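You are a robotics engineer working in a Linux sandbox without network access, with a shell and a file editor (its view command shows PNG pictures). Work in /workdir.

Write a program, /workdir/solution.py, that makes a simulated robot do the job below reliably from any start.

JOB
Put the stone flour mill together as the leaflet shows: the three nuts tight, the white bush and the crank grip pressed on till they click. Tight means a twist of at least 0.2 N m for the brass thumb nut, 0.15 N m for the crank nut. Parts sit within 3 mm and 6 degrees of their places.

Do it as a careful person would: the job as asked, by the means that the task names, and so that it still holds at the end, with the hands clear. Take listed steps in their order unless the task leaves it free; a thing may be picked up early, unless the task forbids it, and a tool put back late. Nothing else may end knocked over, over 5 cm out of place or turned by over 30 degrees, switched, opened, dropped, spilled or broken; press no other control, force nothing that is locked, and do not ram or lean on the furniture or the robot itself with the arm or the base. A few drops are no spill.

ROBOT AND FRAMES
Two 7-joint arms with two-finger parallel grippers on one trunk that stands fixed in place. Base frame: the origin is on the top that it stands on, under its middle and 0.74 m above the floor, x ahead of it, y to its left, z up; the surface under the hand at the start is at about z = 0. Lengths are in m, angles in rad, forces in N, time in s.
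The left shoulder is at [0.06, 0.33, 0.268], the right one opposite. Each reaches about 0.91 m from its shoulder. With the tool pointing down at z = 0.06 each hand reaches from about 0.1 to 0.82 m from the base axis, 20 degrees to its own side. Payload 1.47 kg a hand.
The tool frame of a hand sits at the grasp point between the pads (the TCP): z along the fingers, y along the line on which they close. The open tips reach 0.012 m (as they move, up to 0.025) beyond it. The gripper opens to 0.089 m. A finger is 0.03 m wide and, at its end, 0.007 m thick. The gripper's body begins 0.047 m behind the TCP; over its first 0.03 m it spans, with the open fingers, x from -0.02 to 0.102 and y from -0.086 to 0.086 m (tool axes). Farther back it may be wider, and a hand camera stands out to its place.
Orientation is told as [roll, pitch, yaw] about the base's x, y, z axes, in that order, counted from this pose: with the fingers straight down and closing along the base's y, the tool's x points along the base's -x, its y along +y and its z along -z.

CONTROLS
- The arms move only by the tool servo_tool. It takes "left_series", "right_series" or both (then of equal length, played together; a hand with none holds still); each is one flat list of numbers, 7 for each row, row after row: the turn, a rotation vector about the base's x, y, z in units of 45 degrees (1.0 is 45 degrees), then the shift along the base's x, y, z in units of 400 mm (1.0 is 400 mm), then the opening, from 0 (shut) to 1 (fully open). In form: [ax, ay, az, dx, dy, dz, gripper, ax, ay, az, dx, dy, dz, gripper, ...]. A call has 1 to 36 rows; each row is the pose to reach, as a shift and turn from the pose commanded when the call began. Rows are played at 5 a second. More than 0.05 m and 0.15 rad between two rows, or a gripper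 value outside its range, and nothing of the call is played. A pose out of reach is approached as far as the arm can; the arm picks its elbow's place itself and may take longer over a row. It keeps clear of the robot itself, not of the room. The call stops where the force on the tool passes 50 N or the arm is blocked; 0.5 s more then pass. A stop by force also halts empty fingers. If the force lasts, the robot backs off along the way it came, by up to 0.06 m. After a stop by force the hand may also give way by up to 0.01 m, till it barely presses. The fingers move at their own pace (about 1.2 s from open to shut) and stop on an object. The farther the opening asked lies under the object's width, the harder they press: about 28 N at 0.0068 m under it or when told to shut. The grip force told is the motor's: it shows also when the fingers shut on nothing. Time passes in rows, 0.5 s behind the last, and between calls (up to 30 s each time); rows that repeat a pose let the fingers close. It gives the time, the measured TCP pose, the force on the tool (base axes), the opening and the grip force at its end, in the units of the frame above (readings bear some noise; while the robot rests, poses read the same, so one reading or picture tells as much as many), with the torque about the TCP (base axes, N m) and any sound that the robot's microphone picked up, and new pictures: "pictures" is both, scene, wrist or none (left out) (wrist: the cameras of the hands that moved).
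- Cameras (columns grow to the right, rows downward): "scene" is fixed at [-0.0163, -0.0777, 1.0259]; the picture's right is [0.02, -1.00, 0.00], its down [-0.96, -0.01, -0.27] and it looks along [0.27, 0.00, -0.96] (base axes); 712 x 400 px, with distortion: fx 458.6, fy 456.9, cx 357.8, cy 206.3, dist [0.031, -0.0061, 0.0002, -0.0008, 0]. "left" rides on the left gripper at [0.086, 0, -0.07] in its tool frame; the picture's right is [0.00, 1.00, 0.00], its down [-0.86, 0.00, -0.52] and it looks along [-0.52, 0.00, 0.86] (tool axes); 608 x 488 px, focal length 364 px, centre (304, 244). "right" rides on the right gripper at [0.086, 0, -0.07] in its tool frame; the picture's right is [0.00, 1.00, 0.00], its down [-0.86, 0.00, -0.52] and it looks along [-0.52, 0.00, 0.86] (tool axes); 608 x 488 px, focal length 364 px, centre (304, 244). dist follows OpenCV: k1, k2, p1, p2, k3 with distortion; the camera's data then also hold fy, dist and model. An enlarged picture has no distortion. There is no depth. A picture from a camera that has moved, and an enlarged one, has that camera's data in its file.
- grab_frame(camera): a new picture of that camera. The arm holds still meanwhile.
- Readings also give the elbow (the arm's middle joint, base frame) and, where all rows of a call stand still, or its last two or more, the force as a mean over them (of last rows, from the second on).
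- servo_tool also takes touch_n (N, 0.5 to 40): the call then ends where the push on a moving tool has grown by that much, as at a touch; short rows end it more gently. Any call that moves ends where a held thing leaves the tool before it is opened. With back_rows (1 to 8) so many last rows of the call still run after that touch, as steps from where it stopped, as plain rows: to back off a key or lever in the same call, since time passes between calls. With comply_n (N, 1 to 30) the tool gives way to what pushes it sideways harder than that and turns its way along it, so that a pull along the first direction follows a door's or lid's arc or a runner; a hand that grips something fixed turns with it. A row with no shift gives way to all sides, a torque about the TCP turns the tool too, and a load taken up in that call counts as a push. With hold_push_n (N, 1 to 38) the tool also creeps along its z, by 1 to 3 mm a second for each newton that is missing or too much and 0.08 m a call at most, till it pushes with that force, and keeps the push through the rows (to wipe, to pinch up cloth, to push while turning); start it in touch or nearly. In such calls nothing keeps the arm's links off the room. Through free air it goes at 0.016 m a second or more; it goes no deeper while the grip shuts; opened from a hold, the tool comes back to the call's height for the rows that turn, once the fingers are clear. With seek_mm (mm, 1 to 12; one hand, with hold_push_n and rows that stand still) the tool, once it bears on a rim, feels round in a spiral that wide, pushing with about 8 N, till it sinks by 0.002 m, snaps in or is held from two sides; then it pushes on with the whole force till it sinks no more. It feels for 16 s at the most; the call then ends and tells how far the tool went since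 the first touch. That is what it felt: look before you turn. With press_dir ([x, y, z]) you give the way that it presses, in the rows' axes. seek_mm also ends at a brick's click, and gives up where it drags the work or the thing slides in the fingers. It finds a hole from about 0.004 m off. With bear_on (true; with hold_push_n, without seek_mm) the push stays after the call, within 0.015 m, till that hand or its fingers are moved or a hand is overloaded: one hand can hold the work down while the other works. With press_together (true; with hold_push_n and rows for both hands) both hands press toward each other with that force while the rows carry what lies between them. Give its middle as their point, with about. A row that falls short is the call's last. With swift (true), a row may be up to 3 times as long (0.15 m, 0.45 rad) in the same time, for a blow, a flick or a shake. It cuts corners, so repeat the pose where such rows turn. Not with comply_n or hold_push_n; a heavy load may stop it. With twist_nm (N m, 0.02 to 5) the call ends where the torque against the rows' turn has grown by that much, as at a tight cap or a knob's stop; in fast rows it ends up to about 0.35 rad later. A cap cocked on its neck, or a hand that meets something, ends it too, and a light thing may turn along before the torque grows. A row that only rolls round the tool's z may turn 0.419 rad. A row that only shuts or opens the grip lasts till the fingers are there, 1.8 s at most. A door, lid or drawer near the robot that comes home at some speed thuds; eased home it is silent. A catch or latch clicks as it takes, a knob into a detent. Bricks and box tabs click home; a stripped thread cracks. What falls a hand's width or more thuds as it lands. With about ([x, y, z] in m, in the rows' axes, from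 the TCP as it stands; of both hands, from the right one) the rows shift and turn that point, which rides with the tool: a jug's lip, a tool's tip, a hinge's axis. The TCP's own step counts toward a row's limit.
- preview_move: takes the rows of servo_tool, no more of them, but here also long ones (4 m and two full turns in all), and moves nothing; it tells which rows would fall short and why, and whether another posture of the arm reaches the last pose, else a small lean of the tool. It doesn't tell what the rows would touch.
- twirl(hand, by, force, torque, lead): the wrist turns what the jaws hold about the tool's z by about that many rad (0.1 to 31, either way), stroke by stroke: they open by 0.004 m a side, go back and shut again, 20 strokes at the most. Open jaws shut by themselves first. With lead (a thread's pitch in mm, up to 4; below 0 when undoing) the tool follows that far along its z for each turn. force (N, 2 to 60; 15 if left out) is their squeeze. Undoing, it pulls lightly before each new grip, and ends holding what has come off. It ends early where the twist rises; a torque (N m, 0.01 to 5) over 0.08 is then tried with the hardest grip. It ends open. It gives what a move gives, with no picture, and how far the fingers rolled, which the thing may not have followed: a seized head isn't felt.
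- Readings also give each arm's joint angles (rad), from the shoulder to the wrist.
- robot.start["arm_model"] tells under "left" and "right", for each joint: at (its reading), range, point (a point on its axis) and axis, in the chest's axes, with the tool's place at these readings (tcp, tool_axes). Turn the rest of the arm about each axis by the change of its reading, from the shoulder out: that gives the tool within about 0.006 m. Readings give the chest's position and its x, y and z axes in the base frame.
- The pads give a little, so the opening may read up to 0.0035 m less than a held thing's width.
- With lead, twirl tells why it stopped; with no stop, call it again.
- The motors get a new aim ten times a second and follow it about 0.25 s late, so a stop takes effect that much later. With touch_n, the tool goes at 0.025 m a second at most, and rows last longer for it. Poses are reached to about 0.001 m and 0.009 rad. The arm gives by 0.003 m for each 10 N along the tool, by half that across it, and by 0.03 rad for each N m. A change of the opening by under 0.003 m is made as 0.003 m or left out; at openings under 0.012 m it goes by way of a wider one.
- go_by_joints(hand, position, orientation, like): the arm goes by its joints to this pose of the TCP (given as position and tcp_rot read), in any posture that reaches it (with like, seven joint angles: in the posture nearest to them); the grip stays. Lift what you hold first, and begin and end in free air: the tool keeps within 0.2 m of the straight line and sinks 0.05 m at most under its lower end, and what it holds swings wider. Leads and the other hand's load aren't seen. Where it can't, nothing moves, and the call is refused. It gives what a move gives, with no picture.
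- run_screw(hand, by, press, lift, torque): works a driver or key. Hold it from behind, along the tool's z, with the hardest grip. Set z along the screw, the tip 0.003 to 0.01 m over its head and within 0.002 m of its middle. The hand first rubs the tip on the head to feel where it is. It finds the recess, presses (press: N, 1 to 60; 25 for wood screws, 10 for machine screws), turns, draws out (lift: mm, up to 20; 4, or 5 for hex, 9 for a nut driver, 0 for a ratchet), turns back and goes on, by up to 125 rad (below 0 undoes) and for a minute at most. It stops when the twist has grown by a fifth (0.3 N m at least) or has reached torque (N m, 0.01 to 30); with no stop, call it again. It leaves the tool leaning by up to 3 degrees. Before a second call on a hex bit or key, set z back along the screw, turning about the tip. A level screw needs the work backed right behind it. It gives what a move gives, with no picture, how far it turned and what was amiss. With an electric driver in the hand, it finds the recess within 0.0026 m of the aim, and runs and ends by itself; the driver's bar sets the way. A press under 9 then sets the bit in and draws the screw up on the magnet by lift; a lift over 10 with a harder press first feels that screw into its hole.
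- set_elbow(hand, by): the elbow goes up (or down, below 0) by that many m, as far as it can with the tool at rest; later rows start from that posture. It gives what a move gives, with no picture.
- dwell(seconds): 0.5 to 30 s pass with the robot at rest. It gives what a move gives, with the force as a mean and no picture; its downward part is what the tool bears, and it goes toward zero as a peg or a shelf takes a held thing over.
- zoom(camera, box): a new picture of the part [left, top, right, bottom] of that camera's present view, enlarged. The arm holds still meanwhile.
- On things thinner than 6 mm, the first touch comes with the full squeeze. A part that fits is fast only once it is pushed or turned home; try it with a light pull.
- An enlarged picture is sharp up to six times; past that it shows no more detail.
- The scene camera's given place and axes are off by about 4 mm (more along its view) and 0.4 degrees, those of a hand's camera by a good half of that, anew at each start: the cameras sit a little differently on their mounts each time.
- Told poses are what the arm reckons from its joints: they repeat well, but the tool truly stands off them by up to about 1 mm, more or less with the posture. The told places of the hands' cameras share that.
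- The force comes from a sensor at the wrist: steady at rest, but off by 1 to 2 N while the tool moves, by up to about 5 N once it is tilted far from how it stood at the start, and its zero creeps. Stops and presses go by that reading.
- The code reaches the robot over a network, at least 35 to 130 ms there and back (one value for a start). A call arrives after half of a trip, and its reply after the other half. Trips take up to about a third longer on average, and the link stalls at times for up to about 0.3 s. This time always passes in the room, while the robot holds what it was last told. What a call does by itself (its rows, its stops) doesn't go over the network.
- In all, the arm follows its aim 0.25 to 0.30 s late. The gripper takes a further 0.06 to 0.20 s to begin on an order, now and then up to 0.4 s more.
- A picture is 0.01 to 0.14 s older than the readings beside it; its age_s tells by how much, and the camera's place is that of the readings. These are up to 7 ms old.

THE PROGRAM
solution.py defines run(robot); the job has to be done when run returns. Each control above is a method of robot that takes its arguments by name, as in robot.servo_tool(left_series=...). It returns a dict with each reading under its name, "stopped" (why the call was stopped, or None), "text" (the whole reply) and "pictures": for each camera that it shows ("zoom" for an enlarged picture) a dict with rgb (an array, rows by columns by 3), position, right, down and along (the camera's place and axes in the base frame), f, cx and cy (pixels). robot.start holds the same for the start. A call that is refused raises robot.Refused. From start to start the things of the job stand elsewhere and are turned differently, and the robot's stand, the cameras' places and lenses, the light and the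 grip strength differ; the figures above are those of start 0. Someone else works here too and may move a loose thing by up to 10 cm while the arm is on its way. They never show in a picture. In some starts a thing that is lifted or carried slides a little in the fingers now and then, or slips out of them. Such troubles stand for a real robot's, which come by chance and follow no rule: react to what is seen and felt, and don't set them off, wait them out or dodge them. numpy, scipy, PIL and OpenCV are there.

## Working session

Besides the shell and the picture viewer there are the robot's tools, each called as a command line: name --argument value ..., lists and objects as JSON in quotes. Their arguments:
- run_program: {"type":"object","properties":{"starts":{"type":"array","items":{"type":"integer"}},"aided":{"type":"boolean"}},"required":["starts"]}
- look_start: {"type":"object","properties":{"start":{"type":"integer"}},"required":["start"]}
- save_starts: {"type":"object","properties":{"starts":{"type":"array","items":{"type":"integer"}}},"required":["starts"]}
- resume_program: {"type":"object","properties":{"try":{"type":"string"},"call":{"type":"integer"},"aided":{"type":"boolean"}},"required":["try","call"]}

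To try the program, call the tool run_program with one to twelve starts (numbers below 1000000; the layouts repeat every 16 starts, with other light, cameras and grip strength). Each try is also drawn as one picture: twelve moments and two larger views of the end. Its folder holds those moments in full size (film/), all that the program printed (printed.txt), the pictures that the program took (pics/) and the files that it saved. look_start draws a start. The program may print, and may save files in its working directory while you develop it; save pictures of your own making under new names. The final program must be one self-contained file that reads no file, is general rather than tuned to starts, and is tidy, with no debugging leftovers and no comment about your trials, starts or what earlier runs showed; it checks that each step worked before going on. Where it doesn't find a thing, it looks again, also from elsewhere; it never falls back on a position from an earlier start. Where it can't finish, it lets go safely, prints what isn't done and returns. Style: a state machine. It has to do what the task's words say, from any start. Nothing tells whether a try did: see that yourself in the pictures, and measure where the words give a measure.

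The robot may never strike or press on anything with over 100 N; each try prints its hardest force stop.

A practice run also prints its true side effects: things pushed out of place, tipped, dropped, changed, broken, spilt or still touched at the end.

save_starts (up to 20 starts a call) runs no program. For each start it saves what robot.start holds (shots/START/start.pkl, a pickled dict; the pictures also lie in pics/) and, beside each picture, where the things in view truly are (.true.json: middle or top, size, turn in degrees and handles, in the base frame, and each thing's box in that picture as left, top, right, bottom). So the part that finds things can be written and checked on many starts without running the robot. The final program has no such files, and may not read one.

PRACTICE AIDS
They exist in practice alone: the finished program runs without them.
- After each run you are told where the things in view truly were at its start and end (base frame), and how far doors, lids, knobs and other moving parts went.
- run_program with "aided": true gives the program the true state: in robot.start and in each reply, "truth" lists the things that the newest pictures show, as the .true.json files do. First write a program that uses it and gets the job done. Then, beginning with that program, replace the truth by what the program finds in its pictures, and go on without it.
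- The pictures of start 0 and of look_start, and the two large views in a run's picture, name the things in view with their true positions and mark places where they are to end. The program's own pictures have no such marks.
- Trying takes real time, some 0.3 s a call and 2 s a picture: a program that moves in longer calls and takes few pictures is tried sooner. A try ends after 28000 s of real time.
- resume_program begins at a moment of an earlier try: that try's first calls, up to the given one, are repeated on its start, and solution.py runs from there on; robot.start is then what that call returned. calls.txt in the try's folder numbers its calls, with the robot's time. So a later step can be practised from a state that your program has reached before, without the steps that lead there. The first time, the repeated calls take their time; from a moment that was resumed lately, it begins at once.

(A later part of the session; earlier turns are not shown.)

View /workdir/work/m.png

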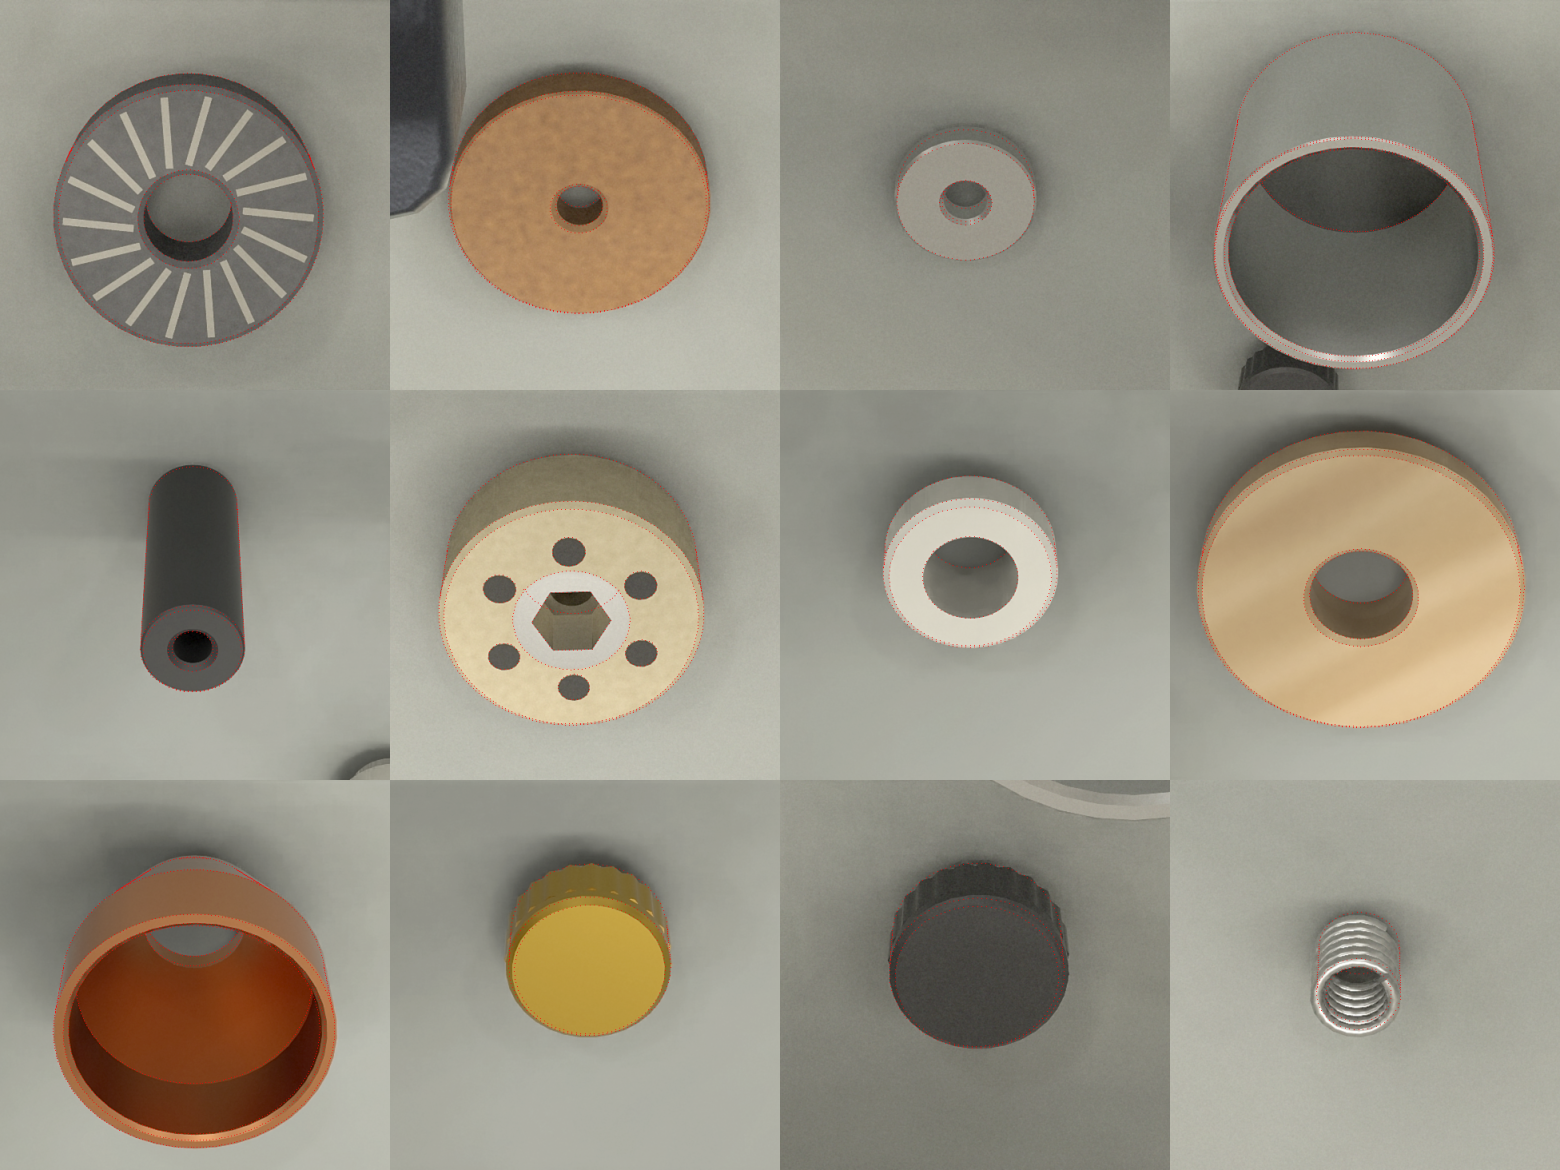

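```bash
cd /workdir; ls; ls work work/src runs shots | head -120
```

```text
pics
runs
shots
solution.py
start0
work
runs:
002_start15
003_start15
004_start15
005_start0
006_start12
006_start14
007_start11
008_start11
009_start0
009_start11
009_start3
009_start6

shots:
0
1
10
11
12
13
14
15
2
3
4
5
6
7
8
9

work:
c1.png
c2.png
c3.png
c4.png
c5.png
c6.png
dev.py
dims.py
dims1.py
exp1.py
exp2.py
exp3.py
exp4.py
exp5.py
explib.py
fing.py
leaf_a.png
leaf_b.png
leaf_c.png
m.png
ortho.py
s1.png
scenes0.png
scenes1.png
scenes2.png
scenes3.png
src

work/src:
a_geometry.py
c_vision.py
```

```bash
cd /workdir; cat work/src/a_geometry.py; cat work/src/c_vision.py
```

```text
"""Assembles the stone flour mill as its leaflet shows.

The hand cameras survey the table, a wire model of each part is fitted to close
pictures before it is picked and again before it is fitted, and every fit is felt
and looked at before the state machine goes on to the leaflet's next step.
"""
import math
from dataclasses import dataclass, field

import cv2
import numpy as np
from scipy.spatial.transform import Rotation

cv2.setNumThreads(1)
MM = 0.001
TURN = 2 * math.pi
UP = np.array([0.0, 0.0, 1.0])


# ---------------------------------------------------------------- geometry

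def wrap(angle, period=TURN):
    """The angle brought into one period around zero."""
    return (angle + period / 2) % period - period / 2


def turned(vector):
    return Rotation.from_rotvec(vector).as_matrix()


def turn_of(matrix):
    return Rotation.from_matrix(matrix).as_rotvec()


def about_z(angle):
    c, s = math.cos(angle), math.sin(angle)
    return np.array([[c, -s, 0.0], [s, c, 0.0], [0.0, 0.0, 1.0]])


def unit(vectors):
    return vectors / np.maximum(np.linalg.norm(vectors, axis=-1, keepdims=True), 1e-12)


def apart(a, b):
    """The distance between two points as seen from above."""
    return math.hypot(a[0] - b[0], a[1] - b[1])


class Pose:
    """A rigid placement; `a @ b` chains two, and calling one maps points."""

    def __init__(self, p=(0.0, 0.0, 0.0), R=None):
        self.p = np.array(p, float)
        self.R = np.eye(3) if R is None else np.array(R, float)

    def __matmul__(self, other):
        return Pose(self(other.p), self.R @ other.R)

    def __call__(self, points):
        return np.asarray(points) @ self.R.T + self.p

    @property
    def inverse(self):
        return Pose(-self.R.T @ self.p, self.R.T)

    @property
    def yaw(self):
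        """The heading, taken from the y axis."""
        return math.atan2(-self.R[0, 1], self.R[1, 1])

    @property
    def lean(self):
        """The angle between the z axis and straight up."""
        return math.acos(np.clip(self.R[2, 2], -1, 1))

    def shifted(self, by):
        return Pose(self.p + by, self.R)

    def raised(self, by):
        return Pose(self.p + by * UP, self.R)

    def spun(self, angle, around=None):
        """Turned about the vertical through a point (its own origin if none is given)."""
        around = self.p if around is None else around
        return Pose(around + about_z(angle) @ (self.p - around), about_z(angle) @ self.R)


def flat(x, y, z=0.0, yaw=0.0):
    return Pose((x, y, z), about_z(yaw))


# ---------------------------------------------------------------- solids (sizes in mm)

def arc(radius, start=0.0, end=360.0, at=(0.0, 0.0), count=None):
    count = count or max(3, round(abs(end - start) / 7.5) + 1)
    angles = np.radians(np.linspace(start, end, count))
    return np.column_stack([at[0] + radius * np.cos(angles), at[1] + radius * np.sin(angles)])


def hexagon(across_flats):
    return arc(across_flats / math.sqrt(3), 30, 390, count=7)


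def rectangle(x0, x1, y0, y1, corner=0.0):
    if not corner:
        return np.array([(x1, y1), (x0, y1), (x0, y0), (x1, y0)], float)
    centres = [(x1 - corner, y1 - corner), (x0 + corner, y1 - corner),
               (x0 + corner, y0 + corner), (x1 - corner, y0 + corner)]
    return np.vstack([arc(corner, 90 * i, 90 * i + 90, c, 5) for i, c in enumerate(centres)])


def along(points, step, closed=True):
    """Evenly spaced points and directions on a polyline."""
    points = np.vstack([points, points[:1]]) if closed else np.asarray(points)
    legs = np.diff(points, axis=0)
    ends = np.concatenate([[0.0], np.cumsum(np.linalg.norm(legs, axis=1))])
    count = max(1, round(ends[-1] / step))
    marks = (np.arange(count) + 0.5) * ends[-1] / count
    leg = np.clip(np.searchsorted(ends, marks) - 1, 0, len(legs) - 1)
    ways = unit(legs[leg])
    return points[leg] + ways * (marks - ends[leg])[:, None], ways


def level(loop, z):
    return np.column_stack([loop, np.full(len(loop), z)])


class Stencil:
    """Tells which points of a plane lie well within an outline that may have holes."""
    CELL = 0.15 * MM

    def __init__(self, loops):
        self.low = loops[0].min(0) - 3 * self.CELL
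        size = np.ceil((loops[0].max(0) - self.low) / self.CELL).astype(int) + 4
        image = np.zeros(size[::-1], np.uint8)
        for i, loop in enumerate(loops):
            corners = np.round(((loop - self.low) / self.CELL - 0.5) * 16).astype(np.int32)
            cv2.fillPoly(image, [corners], int(i == 0), shift=4)
        self.image = cv2.erode(image, np.ones((3, 3), np.uint8)).astype(bool)

    def holds(self, a, b):
        rows, columns = self.image.shape
        i = np.clip((b - self.low[1]) / self.CELL, 0, rows - 1).astype(np.int32)
        j = np.clip((a - self.low[0]) / self.CELL, 0, columns - 1).astype(np.int32)
        return self.image[i, j]


class Lathe:
    """A solid of revolution: a closed profile of (radius, height), anticlockwise."""

    def __init__(self, profile, at=(0.0, 0.0)):
        self.profile = np.array(profile, float) * MM
        self.at = np.array([at[0], at[1], 0.0]) * MM
        section = self.profile.copy()
        section[section[:, 0] == 0, 0] = -MM
        self.stencil = Stencil([section])
        radius = self.profile[:, 0].max()
        self.low = self.at + (-radius, -radius, self.profile[:, 1].min())
        self.high = self.at + (radius, radius, self.profile[:, 1].max())

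    def holds(self, points):
        q = points - self.at
        return self.stencil.holds(np.hypot(q[..., 0], q[..., 1]), q[..., 2])

    def edges(self, eye, step):
        eye = eye - self.at
        bearing, distance = math.atan2(eye[1], eye[0]), math.hypot(eye[0], eye[1])
        for (r0, z0), (r1, z1) in zip(self.profile, np.roll(self.profile, -1, axis=0)):
            if r0 > 0:
                angles = np.linspace(0, TURN, max(12, round(TURN * r0 / step)), endpoint=False)
                c, s = np.cos(angles), np.sin(angles)
                yield self.at + level(np.column_stack([c, s]) * r0, z0), level(np.column_stack([-s, c]), 0.0)
            if r0 > 0 and z1 - z0 > 2 * MM:
                grazing = (r0 + (r1 - r0) / (z1 - z0) * (eye[2] - z0)) / max(distance, 1e-9)
                for side in (-1, 1) if abs(grazing) < 1 else ():
                    angle = bearing + side * math.acos(grazing)
                    c, s = math.cos(angle), math.sin(angle)
                    yield along(self.at + [(r0 * c, r0 * s, z0), (r1 * c, r1 * s, z1)], step, False)


class Prism:
    """An outline with holes, drawn out between two heights."""

    def __init__(self, loops, z0, z1):
        self.loops = [np.array(loop, float) * MM for loop in loops]
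        self.stencil = Stencil(self.loops)
        self.low = np.append(self.loops[0].min(0), z0 * MM)
        self.high = np.append(self.loops[0].max(0), z1 * MM)

    def holds(self, points):
        between = (points[..., 2] > self.low[2] + 0.1 * MM) & (points[..., 2] < self.high[2] - 0.1 * MM)
        return between & self.stencil.holds(points[..., 0], points[..., 1])

    def edges(self, eye, step):
        for loop in self.loops:
            yield along(level(loop, self.low[2]), step)
            yield along(level(loop, self.high[2]), step)
            if len(loop) <= 7:
                for x, y in loop[:6]:
                    yield along(np.array([(x, y, self.low[2]), (x, y, self.high[2])]), step, False)


class Wire:
    """A closed line on a surface, with no body of its own."""

    def __init__(self, points):
        self.points = np.array(points, float) * MM
        self.low, self.high = self.points.min(0), self.points.max(0)

    def holds(self, points):
        return np.zeros(points.shape[:-1], bool)

    def edges(self, eye, step):
        yield along(self.points, step)


def block(x0, x1, y0, y1, z0, z1):
    return Prism([rectangle(x0, x1, y0, y1)], z0, z1)


def tube(inner, outer, z0, z1, bevel=0.0, at=(0.0, 0.0)):
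    """A tube or rod whose top is bevelled on the outside."""
    top = [(outer, z1 - bevel), (outer - bevel, z1)] if bevel else [(outer, z1)]
    return Lathe([(inner, z0), (outer, z0), *top, (inner, z1)], at)


def hidden(points, eye, bodies):
    """Which points are out of an eye's sight behind bodies, each a (solids, pose) pair."""
    out = np.zeros(len(points), bool)
    for solids, pose in bodies:
        local = pose.inverse(points)
        ways = unit(pose.inverse(eye) - local)
        slope = 1 / np.where(np.abs(ways) < 1e-9, 1e-9, ways)
        for solid in solids:
            a, b = (solid.low - local) * slope, (solid.high - local) * slope
            enter, leave = np.maximum(np.minimum(a, b).max(1), 0.3 * MM), np.maximum(a, b).min(1)
            i = np.flatnonzero((leave > enter) & ~out)
            if len(i):
                share = np.linspace(0, 1, 40) ** 1.4
                depth = enter[i, None] + (leave - enter)[i, None] * share
                out[i] = solid.holds(local[i, None] + depth[..., None] * ways[i, None]).any(1)
    return out


# ---------------------------------------------------------------- fitting models to pictures

class View:
    """A picture with its camera, and the bodies that ride in front of that camera."""

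    def __init__(self, picture, correction=Pose(), bodies=()):
        axes = np.column_stack([picture["right"], picture["down"], picture["along"]])
        self.pose = Pose(picture["position"], Rotation.from_matrix(axes).as_matrix()) @ correction
        self.rgb = np.ascontiguousarray(picture["rgb"], np.uint8)
        self.f = float(picture["f"])
        self.centre = np.array([picture["cx"], picture["cy"]], float) - 0.5
        self.size = np.array(self.rgb.shape[1::-1])
        self.bodies = list(bodies)

    def project(self, points):
        q = (np.asarray(points) - self.pose.p) @ self.pose.R
        return q[..., :2] * (self.f / np.maximum(q[..., 2:], 1e-3)) + self.centre

    def rays(self, pixels):
        q = (np.asarray(pixels, float) - self.centre) / self.f
        return np.concatenate([q, np.ones_like(q[..., :1])], -1) @ self.pose.R.T

    def on_level(self, pixels, z):
        rays = self.rays(pixels)
        return self.pose.p + rays * ((z - self.pose.p[2]) / np.minimum(rays[..., 2:], -1e-6))

    def shows(self, pixels, margin=3):
        return np.all((pixels >= margin) & (pixels < self.size - 1 - margin), axis=-1)

    def grain(self, point):
        """The width of a pixel at a point."""
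        return float((point - self.pose.p) @ self.pose.R[:, 2]) / self.f


def sampled(image, pixels):
    grid = np.asarray(pixels, np.float32)
    values = cv2.remap(image, grid.reshape(len(grid), -1, 2), None, cv2.INTER_LINEAR,
                       borderMode=cv2.BORDER_REPLICATE)
    return values.reshape(grid.shape[:-1] + image.shape[2:])


class Edges:
    """How sharply a picture changes across any line, with soft shading taken out."""

    def __init__(self, rgb, blur):
        tone = np.log(rgb.astype(np.float32) + 40)
        band = cv2.GaussianBlur(tone, (0, 0), blur) - cv2.GaussianBlur(tone, (0, 0), 3 * blur)
        self.gx, self.gy = (cv2.Sobel(band, -1, *d, scale=blur / 8) for d in ((1, 0), (0, 1)))
        noise = float(np.median(np.linalg.norm(self.gx[::4, ::4], axis=-1)))
        self.faint = max(3.5 * noise, 0.008)

    def across(self, pixels, normals):
        change = sampled(self.gx, pixels) * normals[..., :1] + sampled(self.gy, pixels) * normals[..., 1:]
        return np.linalg.norm(change, axis=-1) / self.faint

    def fan(self, count):
        """The clearness (0 to 1) of edges at every pixel, for so many directions of the normal."""
        xx, yy, xy = (np.einsum("ijk,ijk->ij", a, b) / self.faint ** 2
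                      for a, b in ((self.gx, self.gx), (self.gy, self.gy), (self.gx, self.gy)))
        layers = []
        for angle in np.arange(count) * math.pi / count:
            c, s = math.cos(angle), math.sin(angle)
            across = c * c * xx + s * s * yy + 2 * c * s * xy
            strength = np.sqrt(np.maximum(2 * across - xx - yy, 0))
            layers.append(strength / (strength + 2.0))
        return np.array(layers, np.float32)


@dataclass
class Freedom:
    """How far a pose may be off: shifts and turns along three axes, to search and to trust."""
    search: tuple
    spread: tuple
    turns: tuple = ((0.0, 0.0, 0.0),)
    axes: np.ndarray = field(default_factory=lambda: np.eye(3))


@dataclass
class Fit:
    pose: Pose
    share: float
    count: int


def contour(solids, pose, view, step, bodies=()):
    """The model's edge points in sight: their places, pixels and normals in the picture."""
    pieces = [piece for solid in solids for piece in solid.edges(pose.inverse(view.pose.p), step)]
    points = pose(np.vstack([piece[0] for piece in pieces]))
    ways = np.vstack([piece[1] for piece in pieces]) @ pose.R.T
    pixels = view.project(points)
    runs = view.project(points + 0.1 * MM * ways) - pixels
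    keep = view.shows(pixels) & (np.linalg.norm(runs, axis=1) > 0.02 * MM / view.grain(pose.p))
    keep[keep] = ~hidden(points[keep], view.pose.p, [(solids, pose), *bodies, *view.bodies])
    return points[keep], pixels[keep], unit(runs[keep])[:, ::-1] * (1, -1)


def flow(view, points, directions):
    """How the pixels of points move per metre along directions."""
    still = view.project(points)
    return np.stack([(view.project(points + 1e-5 * d) - still) / 1e-5 for d in directions], axis=-1)


def extent(solids):
    low, high = np.min([s.low for s in solids], 0), np.max([s.high for s in solids], 0)
    return (low + high) / 2, float(np.linalg.norm(high - low)) / 2


def search_pose(solids, pose, view, freedom, bodies, cell):
    """The pose, out of a grid of shifts and the given turns, that the picture's edges bear out best."""
    middle, radius = extent(solids)
    shrink = min(1.0, view.grain(pose(middle)) / (0.7 * cell))
    size = np.maximum(np.round(view.size * shrink).astype(int), 8)
    fan = Edges(cv2.resize(view.rgb, tuple(size), interpolation=cv2.INTER_AREA), 1.0).fan(8)
    ranges = [np.arange(-round(r / cell), round(r / cell) + 1) * cell for r in freedom.search]
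    shifts = np.stack(np.meshgrid(*ranges), -1).reshape(-1, 3)
    best = (-1.0, pose)
    for turn in freedom.turns:
        R = turned(freedom.axes @ turn) @ pose.R
        trial = Pose(pose(middle) - R @ middle, R)
        points, pixels, normals = contour(solids, trial, view, max(radius / 14, MM), bodies)
        if len(points) < 12:
            continue
        layer = np.round(np.arctan2(normals[:, 1], normals[:, 0]) * 8 / math.pi).astype(int) % 8
        moves = flow(view, points, freedom.axes.T)
        for chunk in np.array_split(shifts, len(shifts) // 800 + 1):
            at = ((pixels[..., None] + moves @ chunk.T + 0.5) * (size / view.size)[:, None]).astype(np.int32)
            rows, columns = np.clip(at[:, 1], 0, size[1] - 1), np.clip(at[:, 0], 0, size[0] - 1)
            scores = fan[layer[:, None], rows, columns].mean(0)
            if scores.max() > best[0]:
                best = (scores.max(), trial.shifted(freedom.axes @ chunk[scores.argmax()]))
    return best[1]


def nearest_edges(edges, pixels, normals, reach):
    """For each point, the offset (pixels) to the likeliest edge across it, and that edge's clearness."""
    offsets = np.arange(-math.ceil(reach) - 1, math.ceil(reach) + 1.1, 0.5)
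    strength = edges.across(pixels[:, None] + offsets[:, None] * normals[:, None], normals[:, None])
    before, here, after = strength[:, :-2], strength[:, 1:-1], strength[:, 2:]
    peaks = (here >= before) & (here > after)
    worth = peaks * here / (here + 2.0) * np.exp(-(offsets[1:-1] / reach) ** 2)
    i, j = np.arange(len(pixels)), worth.argmax(1)
    bend = np.minimum(before[i, j] - 2 * here[i, j] + after[i, j], -1e-6)
    fine = np.clip(0.5 * (before[i, j] - after[i, j]) / bend, -0.5, 0.5)
    return offsets[j + 1] + 0.5 * fine, peaks[i, j] * here[i, j] ** 2 / (here[i, j] ** 2 + 1)


def fit_model(solids, pose, views, freedom, bodies=(), pivot=None):
    """Fits a model's edges to pictures, from a guess that may be off by the given freedom."""
    middle, radius = extent(solids)
    pivot = middle if pivot is None else pivot
    guess = pose
    if any(freedom.search) or len(freedom.turns) > 1:
        cell = max(0.5 * MM, view_grain(views, pose))
        pose = search_pose(solids, pose, views[0], freedom, bodies, cell)
    spread = np.maximum(np.array(freedom.spread, float), 1e-7)
    maps = [Edges(view.rgb, float(np.clip(0.1 * MM / view.grain(pose(middle)), 0.8, 1.4))) for view in views]
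    share, count = 0.0, 0
    for reach in (0.8 * MM, 0.6 * MM, 0.4 * MM, 0.3 * MM, 0.25 * MM, 0.25 * MM):
        rows, misses, weights, hits = [], [], [], []
        for view, edges in zip(views, maps):
            points, pixels, normals = contour(solids, pose, view, max(radius / 35, 0.4 * MM), bodies)
            if len(points) < 12:
                continue
            grain = view.grain(pose(middle))
            span = max(reach / grain, 1.5)
            offsets, clearness = nearest_edges(edges, pixels, normals, span)
            levers = points - pose(pivot)
            motions = [*freedom.axes.T, *(np.cross(axis, levers) for axis in freedom.axes.T)]
            rows.append(np.einsum("nk,nkj->nj", normals, flow(view, points, motions)))
            misses.append(offsets)
            scatter = max(0.5, 0.04 * MM / grain) * math.sqrt(max(len(points) / 40, 1))
            weights.append(clearness / (1 + (2.5 * offsets / span) ** 2) / scatter ** 2)
            hits.append((clearness > 0.5) & (np.abs(offsets) < 0.7 * span))
        if not rows:
            return Fit(guess, 0.0, 0)
        J, miss, weight, hit = map(np.concatenate, (rows, misses, weights, hits))
        off = np.concatenate([pose(pivot) - guess(pivot), turn_of(pose.R @ guess.R.T)])
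        off = (off.reshape(2, 3) @ freedom.axes).ravel()
        step = np.linalg.solve(J.T @ (J * weight[:, None]) + np.diag(spread ** -2),
                               J.T @ (weight * miss) - off / spread ** 2)
        R = turned(freedom.axes @ step[3:]) @ pose.R
        pose = Pose(pose(pivot) + freedom.axes @ step[:3] - R @ pivot, R)
        share, count = float(hit.mean()), len(hit)
    return Fit(pose, share, count)


def view_grain(views, pose):
    return views[0].grain(pose.p)
```

```bash
cd /workdir; cat work/dev.py; echo ------; cat work/dims.py; echo ------; cat work/dims1.py; echo -----; cat work/explib.py; echo ----; cat work/exp5.py
```

```text
import glob, pickle, json, os, time
_src = os.path.join(os.path.dirname(os.path.abspath(__file__)), 'src')
for _f in sorted(glob.glob(_src + '/*.py')):
    exec(compile(open(_f).read(), _f, 'exec'))
np.set_printoptions(precision=3, suppress=True, linewidth=170)
def load(f): return pickle.load(open(f, 'rb'))
def start(s): return load(f'/workdir/shots/{s}/start.pkl')
def tool_of(r, side): return Pose(r[side + '_position'], Rotation.from_euler('xyz', r[side + '_tcp_rot']).as_matrix() @ np.diag([-1., 1, -1]))
def draw(view, solids, pose, bodies=(), im=None, colour=(0, 0, 255), step=0.7e-3, up=1, gamma=1.0):
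    if im is None:
        im = view.rgb[:, :, ::-1].copy()
        if gamma != 1: im = (255 * (im / 255.) ** gamma).astype(np.uint8)
        im = cv2.resize(im, None, fx=up, fy=up, interpolation=cv2.INTER_CUBIC)
    for u, v in (contour(solids, pose, view, step, bodies)[1] + 0.5) * up - 0.5:
        im[int(round(v)), int(round(u))] = colour
        if up > 1: im[int(round(v)), int(round(u)) - 1] = colour
    return im
def sheet(ims, cols, fn='/workdir/work/m.png', size=None):
    size = size or ims[0].shape[1::-1]
    ims = [cv2.resize(i, size, interpolation=cv2.INTER_AREA) for i in ims]
    ims += [np.zeros_like(ims[0])] * (-len(ims) % cols)
    cv2.imwrite(fn, np.vstack([np.hstack(ims[i:i + cols]) for i in range(0, len(ims), cols)]))
------
from dev import *
from scipy.optimize import least_squares
class Line(Wire):
    def edges(self, eye, step): yield along(self.points, step, False)
FQ = [14, 10.5, 15, 6.3, 9.4]
def lines(q, w):
    hp, zp, hf, t, zc = q; h = w * 500; out = []
    for s in (-1, 1):
        out += [Line([(-10, s*h, zp), (10, s*h, zp)]), Line([(-hp, s*h, zp-5), (-hp, s*h, zp-32)]),
                Line([(14, s*(h+2), zc), (14, s*(h+5.5), zc)]), Line([(hf, s*(h+t), zp-5), (hf, s*(h+t), zp-16)])]
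    return out
def correction(d, k, q=FQ):
    v = View(d['pictures'][k]); tool = tool_of(d, k)
    f = fit_model(lines(q, 0.0888), tool, [v], Freedom((.006,) * 3, (.003,) * 3 + (.003,) * 3, axes=tool.R), pivot=np.array([0.086, 0, -0.07]))
    return v.pose.inverse @ tool @ f.pose.inverse @ v.pose
def refine(make, q0, pose, views, free_z=0.0003, prior=1.0, yaw=False, its=5, reach=(1.0, .7, .5, .35, .3)):
    q = np.array(q0, float)
    E = [Edges(v.rgb, 1.2) for v in views]
    for it in range(its):
        S = make(*q); rows = []; miss = []; W = []
        for v, e in zip(views, E):
            P, uv, n = contour(S, pose, v, 0.0004); g = v.grain(pose.p)
            off, c = nearest_edges(e, uv, n, reach[it] * MM / g)
            cols = [np.einsum('nk,nk->n', n, flow(v, P, [d])[..., 0]) * MM for d in (np.array([1., 0, 0]), np.array([0., 1, 0]), UP, np.cross(UP, P - pose.p) * 20)]
            from scipy.spatial import cKDTree
            def dense(S):
                pcs = [p for s in S for p in s.edges(pose.inverse(v.pose.p), 0.0001)]
                return pose(np.vstack([p[0] for p in pcs]))
            for k in range(len(q)):
                q2 = q.copy(); q2[k] += 0.1
                D = dense(make(*q2)); j = cKDTree(D).query(P)[1]
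                cols.append(np.einsum('nk,nk->n', n, v.project(D[j]) - uv) / 0.1)
            rows.append(np.column_stack(cols) * g / MM); miss.append(off * g / MM); W.append(c / (1 + (2.5 * off * g / MM / reach[it]) ** 2))
        J, m, w = map(np.concatenate, (rows, miss, W)); w = w / 0.3 ** 2
        lam = np.r_[0.01, 0.01, (MM / free_z) ** 2, 0.01 if yaw else 1e6, np.ones(len(q)) / prior ** 2]
        st = np.linalg.solve(J.T @ (J * w[:, None]) + np.diag(lam), J.T @ (w * m) - lam * np.r_[0, 0, pose.p[2] / MM, 0, q - q0])
        pose = Pose(pose.p + st[:3] * MM, about_z(st[3] * 0.02) @ pose.R); q = q + st[4:]
    return q, pose, float(np.sqrt((w * m * m).sum() / w.sum()))
------
from dims import *
d0 = start(0); C = {k: correction(d0, k) for k in ('left', 'right')}
for k in C: print(k, C[k].p * 1000, turn_of(C[k].R) * 1000)
cl = load('/workdir/runs/005_start0/closeups.pkl')
def ring(R, H, c, r, ci): return [Lathe([(r, 0), (R, 0), (R, H - c), (R - c, H), (r + ci, H), (r, H - ci)])]
M = {
 'bed': ('left', (0.173, 0.271, 0), ring, [23.6, 16, 0.8, 7.9, 0.9]),
 'cork': ('left', (0.133, 0.039, 0), ring, [23.6, 8, 0.4, 4.2, 1.0]),
 'washer': ('left', (0.453, 0.235, 0), ring, [10.6, 5, 0.4, 3.4, 0.7]),
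 'casing': ('left', (0.588, 0.067, 0), ring, [29.6, 53, 0.4, 26.6, 0.8]),
 'pillar': ('right', (0.32, -0.136, 0), ring, [8.7, 53, 0.4, 3.4, 0.9]),
 'runner': ('left', (0.103, 0.164, -118), lambda R, H, c, ri, af, rd, d, hz: [Lathe([(ri, 0), (R, 0), (R, H - c), (R - c, H), (ri, H)]), Wire(level(hexagon(af), H)), *[Wire(level(arc(d, at=at), H)) for at in arc(rd, 0, 300, count=6)]], [23.6, 20, 1, 10.5, 12.3, 14.4, 2.9, 10]),
 'bush': ('right', (0.3956, -0.0909, 0), lambda R, H, c, r, zf: [Lathe([(r, 0), (9, 0), (9, zf), (R, zf), (R, H - c), (R - c, H), (r, H)])], [13.1, 16, 1, 7.2, 8]),
 'lid': ('right', (0.319, -0.222, 0), lambda R, H, c, r, ci, zf: [Lathe([(r, 0), (26, 0), (26, zf), (R, zf), (R, H - c), (R - c, H), (r + ci, H), (r, H - ci)])], [29.6, 14, 1, 9.4, 1, 5]),
 'hopper': ('right', (0.375, -0.322, 0), lambda R, H, rt, ri, zb, r: [Lathe([(r, 0), (15.5, 0), (15.5, 5), (18, 5), (R, zb), (R, H), (rt, H), (ri, H - 1), (ri, zb), (r, 5)])], [29.6, 56, 27.6, 26.6, 36, 12.5]),
 'nut': ('right', (0.2072, -0.1832, 0), lambda R, H, c, zf: [Lathe([(0, 0), (7, 0), (7, zf), (R, zf), (R, H - c), (R - c, H), (0, H)])], [12.3, 17, 1, 5]),
 'cnut': ('left', (0.6658, 0.046, 0), lambda R, H, c, zf: [Lathe([(0, 0), (7, 0), (7, zf), (R, zf), (R, H - c), (R - c, H), (0, H)])], [13.3, 17, 1, 5]),
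 'spring': ('left', (0.182, 0.167, 0), lambda R, H, r: [Lathe([(r, 1), (R, 1), (R, H), (r, H)])], [6.6, 15.5, 4.9]),
}
ims = []
for n, (k, (x, y, yaw), make, q0) in M.items():
    vs = [View(cl[n, p], C[k]) for p in (0.0, 0.543)]
    f = fit_model(make(*q0), flat(x, y, 0, math.radians(yaw)), vs, Freedom((.012, .012, 0), (.005, .005, 0, 0, 0, .05 if n == 'runner' else 0)))
    q, pose, rms = refine(make, q0, f.pose, vs, yaw=n == 'runner', free_z=1e-5)
    print(n, q.round(2), 'pose', ((pose.p - (x, y, 0)) * 1000).round(2), 'rms', round(rms, 3))
    ims.append(draw(vs[0], make(*q), pose, gamma=0.7)[:, 60:548])
sheet(ims, 4, size=(390, 390))
-----
import math, pickle, time
import numpy as np, cv2
from scipy.spatial.transform import Rotation as Rot
np.set_printoptions(precision=4, suppress=True, linewidth=160)
R0 = np.diag([-1.0, 1.0, -1.0])
FULL = 0.0888
CAM_P = np.array([0.086, 0, -0.07])
CAM_R = np.array([[0, 1, 0], [-0.856, 0, -0.517], [-0.517, 0, 0.856]]).T
def rpy(r, p, y): return Rot.from_euler('xyz', [r, p, y]).as_matrix() @ R0
def down(y): return rpy(0, 0, y)
def tip_len(w): return 0.012 + math.sqrt(0.055**2 - (0.035465 - (FULL - w) / 2)**2) - 0.042
class Arm:
    def __init__(s, robot, side):
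        s.robot, s.side = robot, side
        s.grip = 1.0
        s.read(robot.start)
    def read(s, r):
        k = s.side
        if k + '_position' not in r: return
        s.p = np.array(r[k + '_position'], float); s.e = np.array(r[k + '_tcp_rot']); s.R = rpy(*s.e)
        s.f = np.array(r[k + '_wrist_force']); s.m = np.array(r[k + '_moment']); s.w = r[k + '_gripper_width']; s.gf = r[k + '_gripper_force']
        s.q = np.array(r[k + '_joint angles']); s.t = r.get('t'); s.last = r
    def rows(s, poses):
        out = []
        for p, R, g in poses:
            out += list(Rot.from_matrix(R @ s.R.T).as_rotvec() / (math.pi / 4)) + list((np.array(p) - s.p) / 0.4) + [g]
        return [float(v) for v in out]
    def play(s, poses, **kw):
        kw.setdefault('pictures', 'none')
        r = s.robot.servo_tool(**{s.side + '_series': s.rows(poses)}, **kw)
        s.read(r)
        return r
    def go(s, p=None, R=None, w=None, step=0.04, turn=0.13, hold=0, **kw):
        p = s.p if p is None else np.array(p, float); R = s.R if R is None else R
        if w is not None: s.grip = float(np.clip(w / FULL, 0, 1))
        while True:
            rv = Rot.from_matrix(R @ s.R.T).as_rotvec()
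            n = max(1, math.ceil(max(np.linalg.norm(p - s.p) / step, np.linalg.norm(rv) / turn)))
            poses = [(s.p + (p - s.p) * i / n, Rot.from_rotvec(rv * i / n).as_matrix() @ s.R, s.grip) for i in range(1, n + 1)]
            poses += [poses[-1]] * hold
            r = s.play(poses[:24] if len(poses) > 36 or np.linalg.norm(rv) > 3.0 else poses, **kw)
            if len(poses) <= 36 and np.linalg.norm(rv) <= 3.0 or r['stopped']: return r
    def say(s, tag=''):
        r = s.last
        extra = [l for l in r['text'].split('\n') if not l.startswith(('left_', 'right_', 'chest', 't:', 'pictures'))]
        print(tag, 't', s.t, 'p', s.p, 'e', s.e, 'f', s.f, 'm', s.m, 'w', s.w, 'gf', s.gf, r['stopped'] or '', extra or '')
    def aim(s, target, dist, yaw, pitch):
        R = rpy(0, pitch, yaw)
        cam = np.array(target) - R @ CAM_R[:, 2] * dist
        return cam - R @ CAM_P, R
    def pic(s): 
        p = s.robot.grab_frame(camera=s.side)['pictures'][s.side]
        return p
    def zoom(s, c=(304, 244), z=4):
        b = [c[0] - 304 / z, c[1] - 244 / z, c[0] + 304 / z, c[1] + 244 / z]
        return s.robot.zoom(camera=s.side, box=[int(round(v)) for v in b])['pictures']['zoom']
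def project(pic, P):
    d = np.asarray(P, float) - pic['position']
    z = d @ pic['along']
    return np.stack([pic['cx'] + pic['f'] * (d @ pic['right']) / z, pic['cy'] + pic.get('fy', pic['f']) * (d @ pic['down']) / z], -1)
def on_plane(pic, uv, z):
    uv = np.asarray(uv, float)
    d = pic['along'] + ((uv[..., 0:1] - pic['cx']) / pic['f']) * pic['right'] + ((uv[..., 1:2] - pic['cy']) / pic.get('fy', pic['f'])) * pic['down']
    return pic['position'] + d * ((z - pic['position'][2]) / d[..., 2:3])
----
def both(robot, arms, goals, **kw):
    n = 1
    for A, (p, yaw, pitch) in zip(arms, goals):
        n = max(n, math.ceil(np.linalg.norm(np.array(p) - A.p) / 0.045), math.ceil(math.hypot(yaw - A.e[2], pitch - A.e[1]) / 0.14))
    series = {}
    for A, (p, yaw, pitch) in zip(arms, goals):
        series[A.side + '_series'] = A.rows([(A.p + (np.array(p) - A.p) * i / n, rpy(0, A.e[1] + (pitch - A.e[1]) * i / n, A.e[2] + (yaw - A.e[2]) * i / n), 1.0) for i in range(1, n + 1)])
    r = robot.servo_tool(**series, **kw)
    for A in arms: A.read(r)
    return r
def run(robot):
    L, R = Arm(robot, 'left'), Arm(robot, 'right')
    out = [dict(p, side=k, w=FULL) for k, p in robot.start['pictures'].items()]
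    truth = {}
    both(robot, (L, R), [((L.p[0], L.p[1], 0.33), 0.3, 0), ((R.p[0], R.p[1], 0.33), -0.3, 0)], pictures='none')
    ys = [0.0, 0.14, 0.28, 0.42, 0.56]
    for yl, yr in zip(ys, ys[::-1]):
        r = both(robot, (L, R), [((0.37, yl + 0.08, 0.32), 1.57, 0.35), ((0.37, -yr - 0.14, 0.32), -1.57, 0.35)], pictures='wrist')
        for k in ('left', 'right'): out.append(dict(r['pictures'][k], side=k, w=FULL))
        if r['stopped']: print(r['stopped'])
    pickle.dump(out, open('survey.pkl', 'wb'))
```

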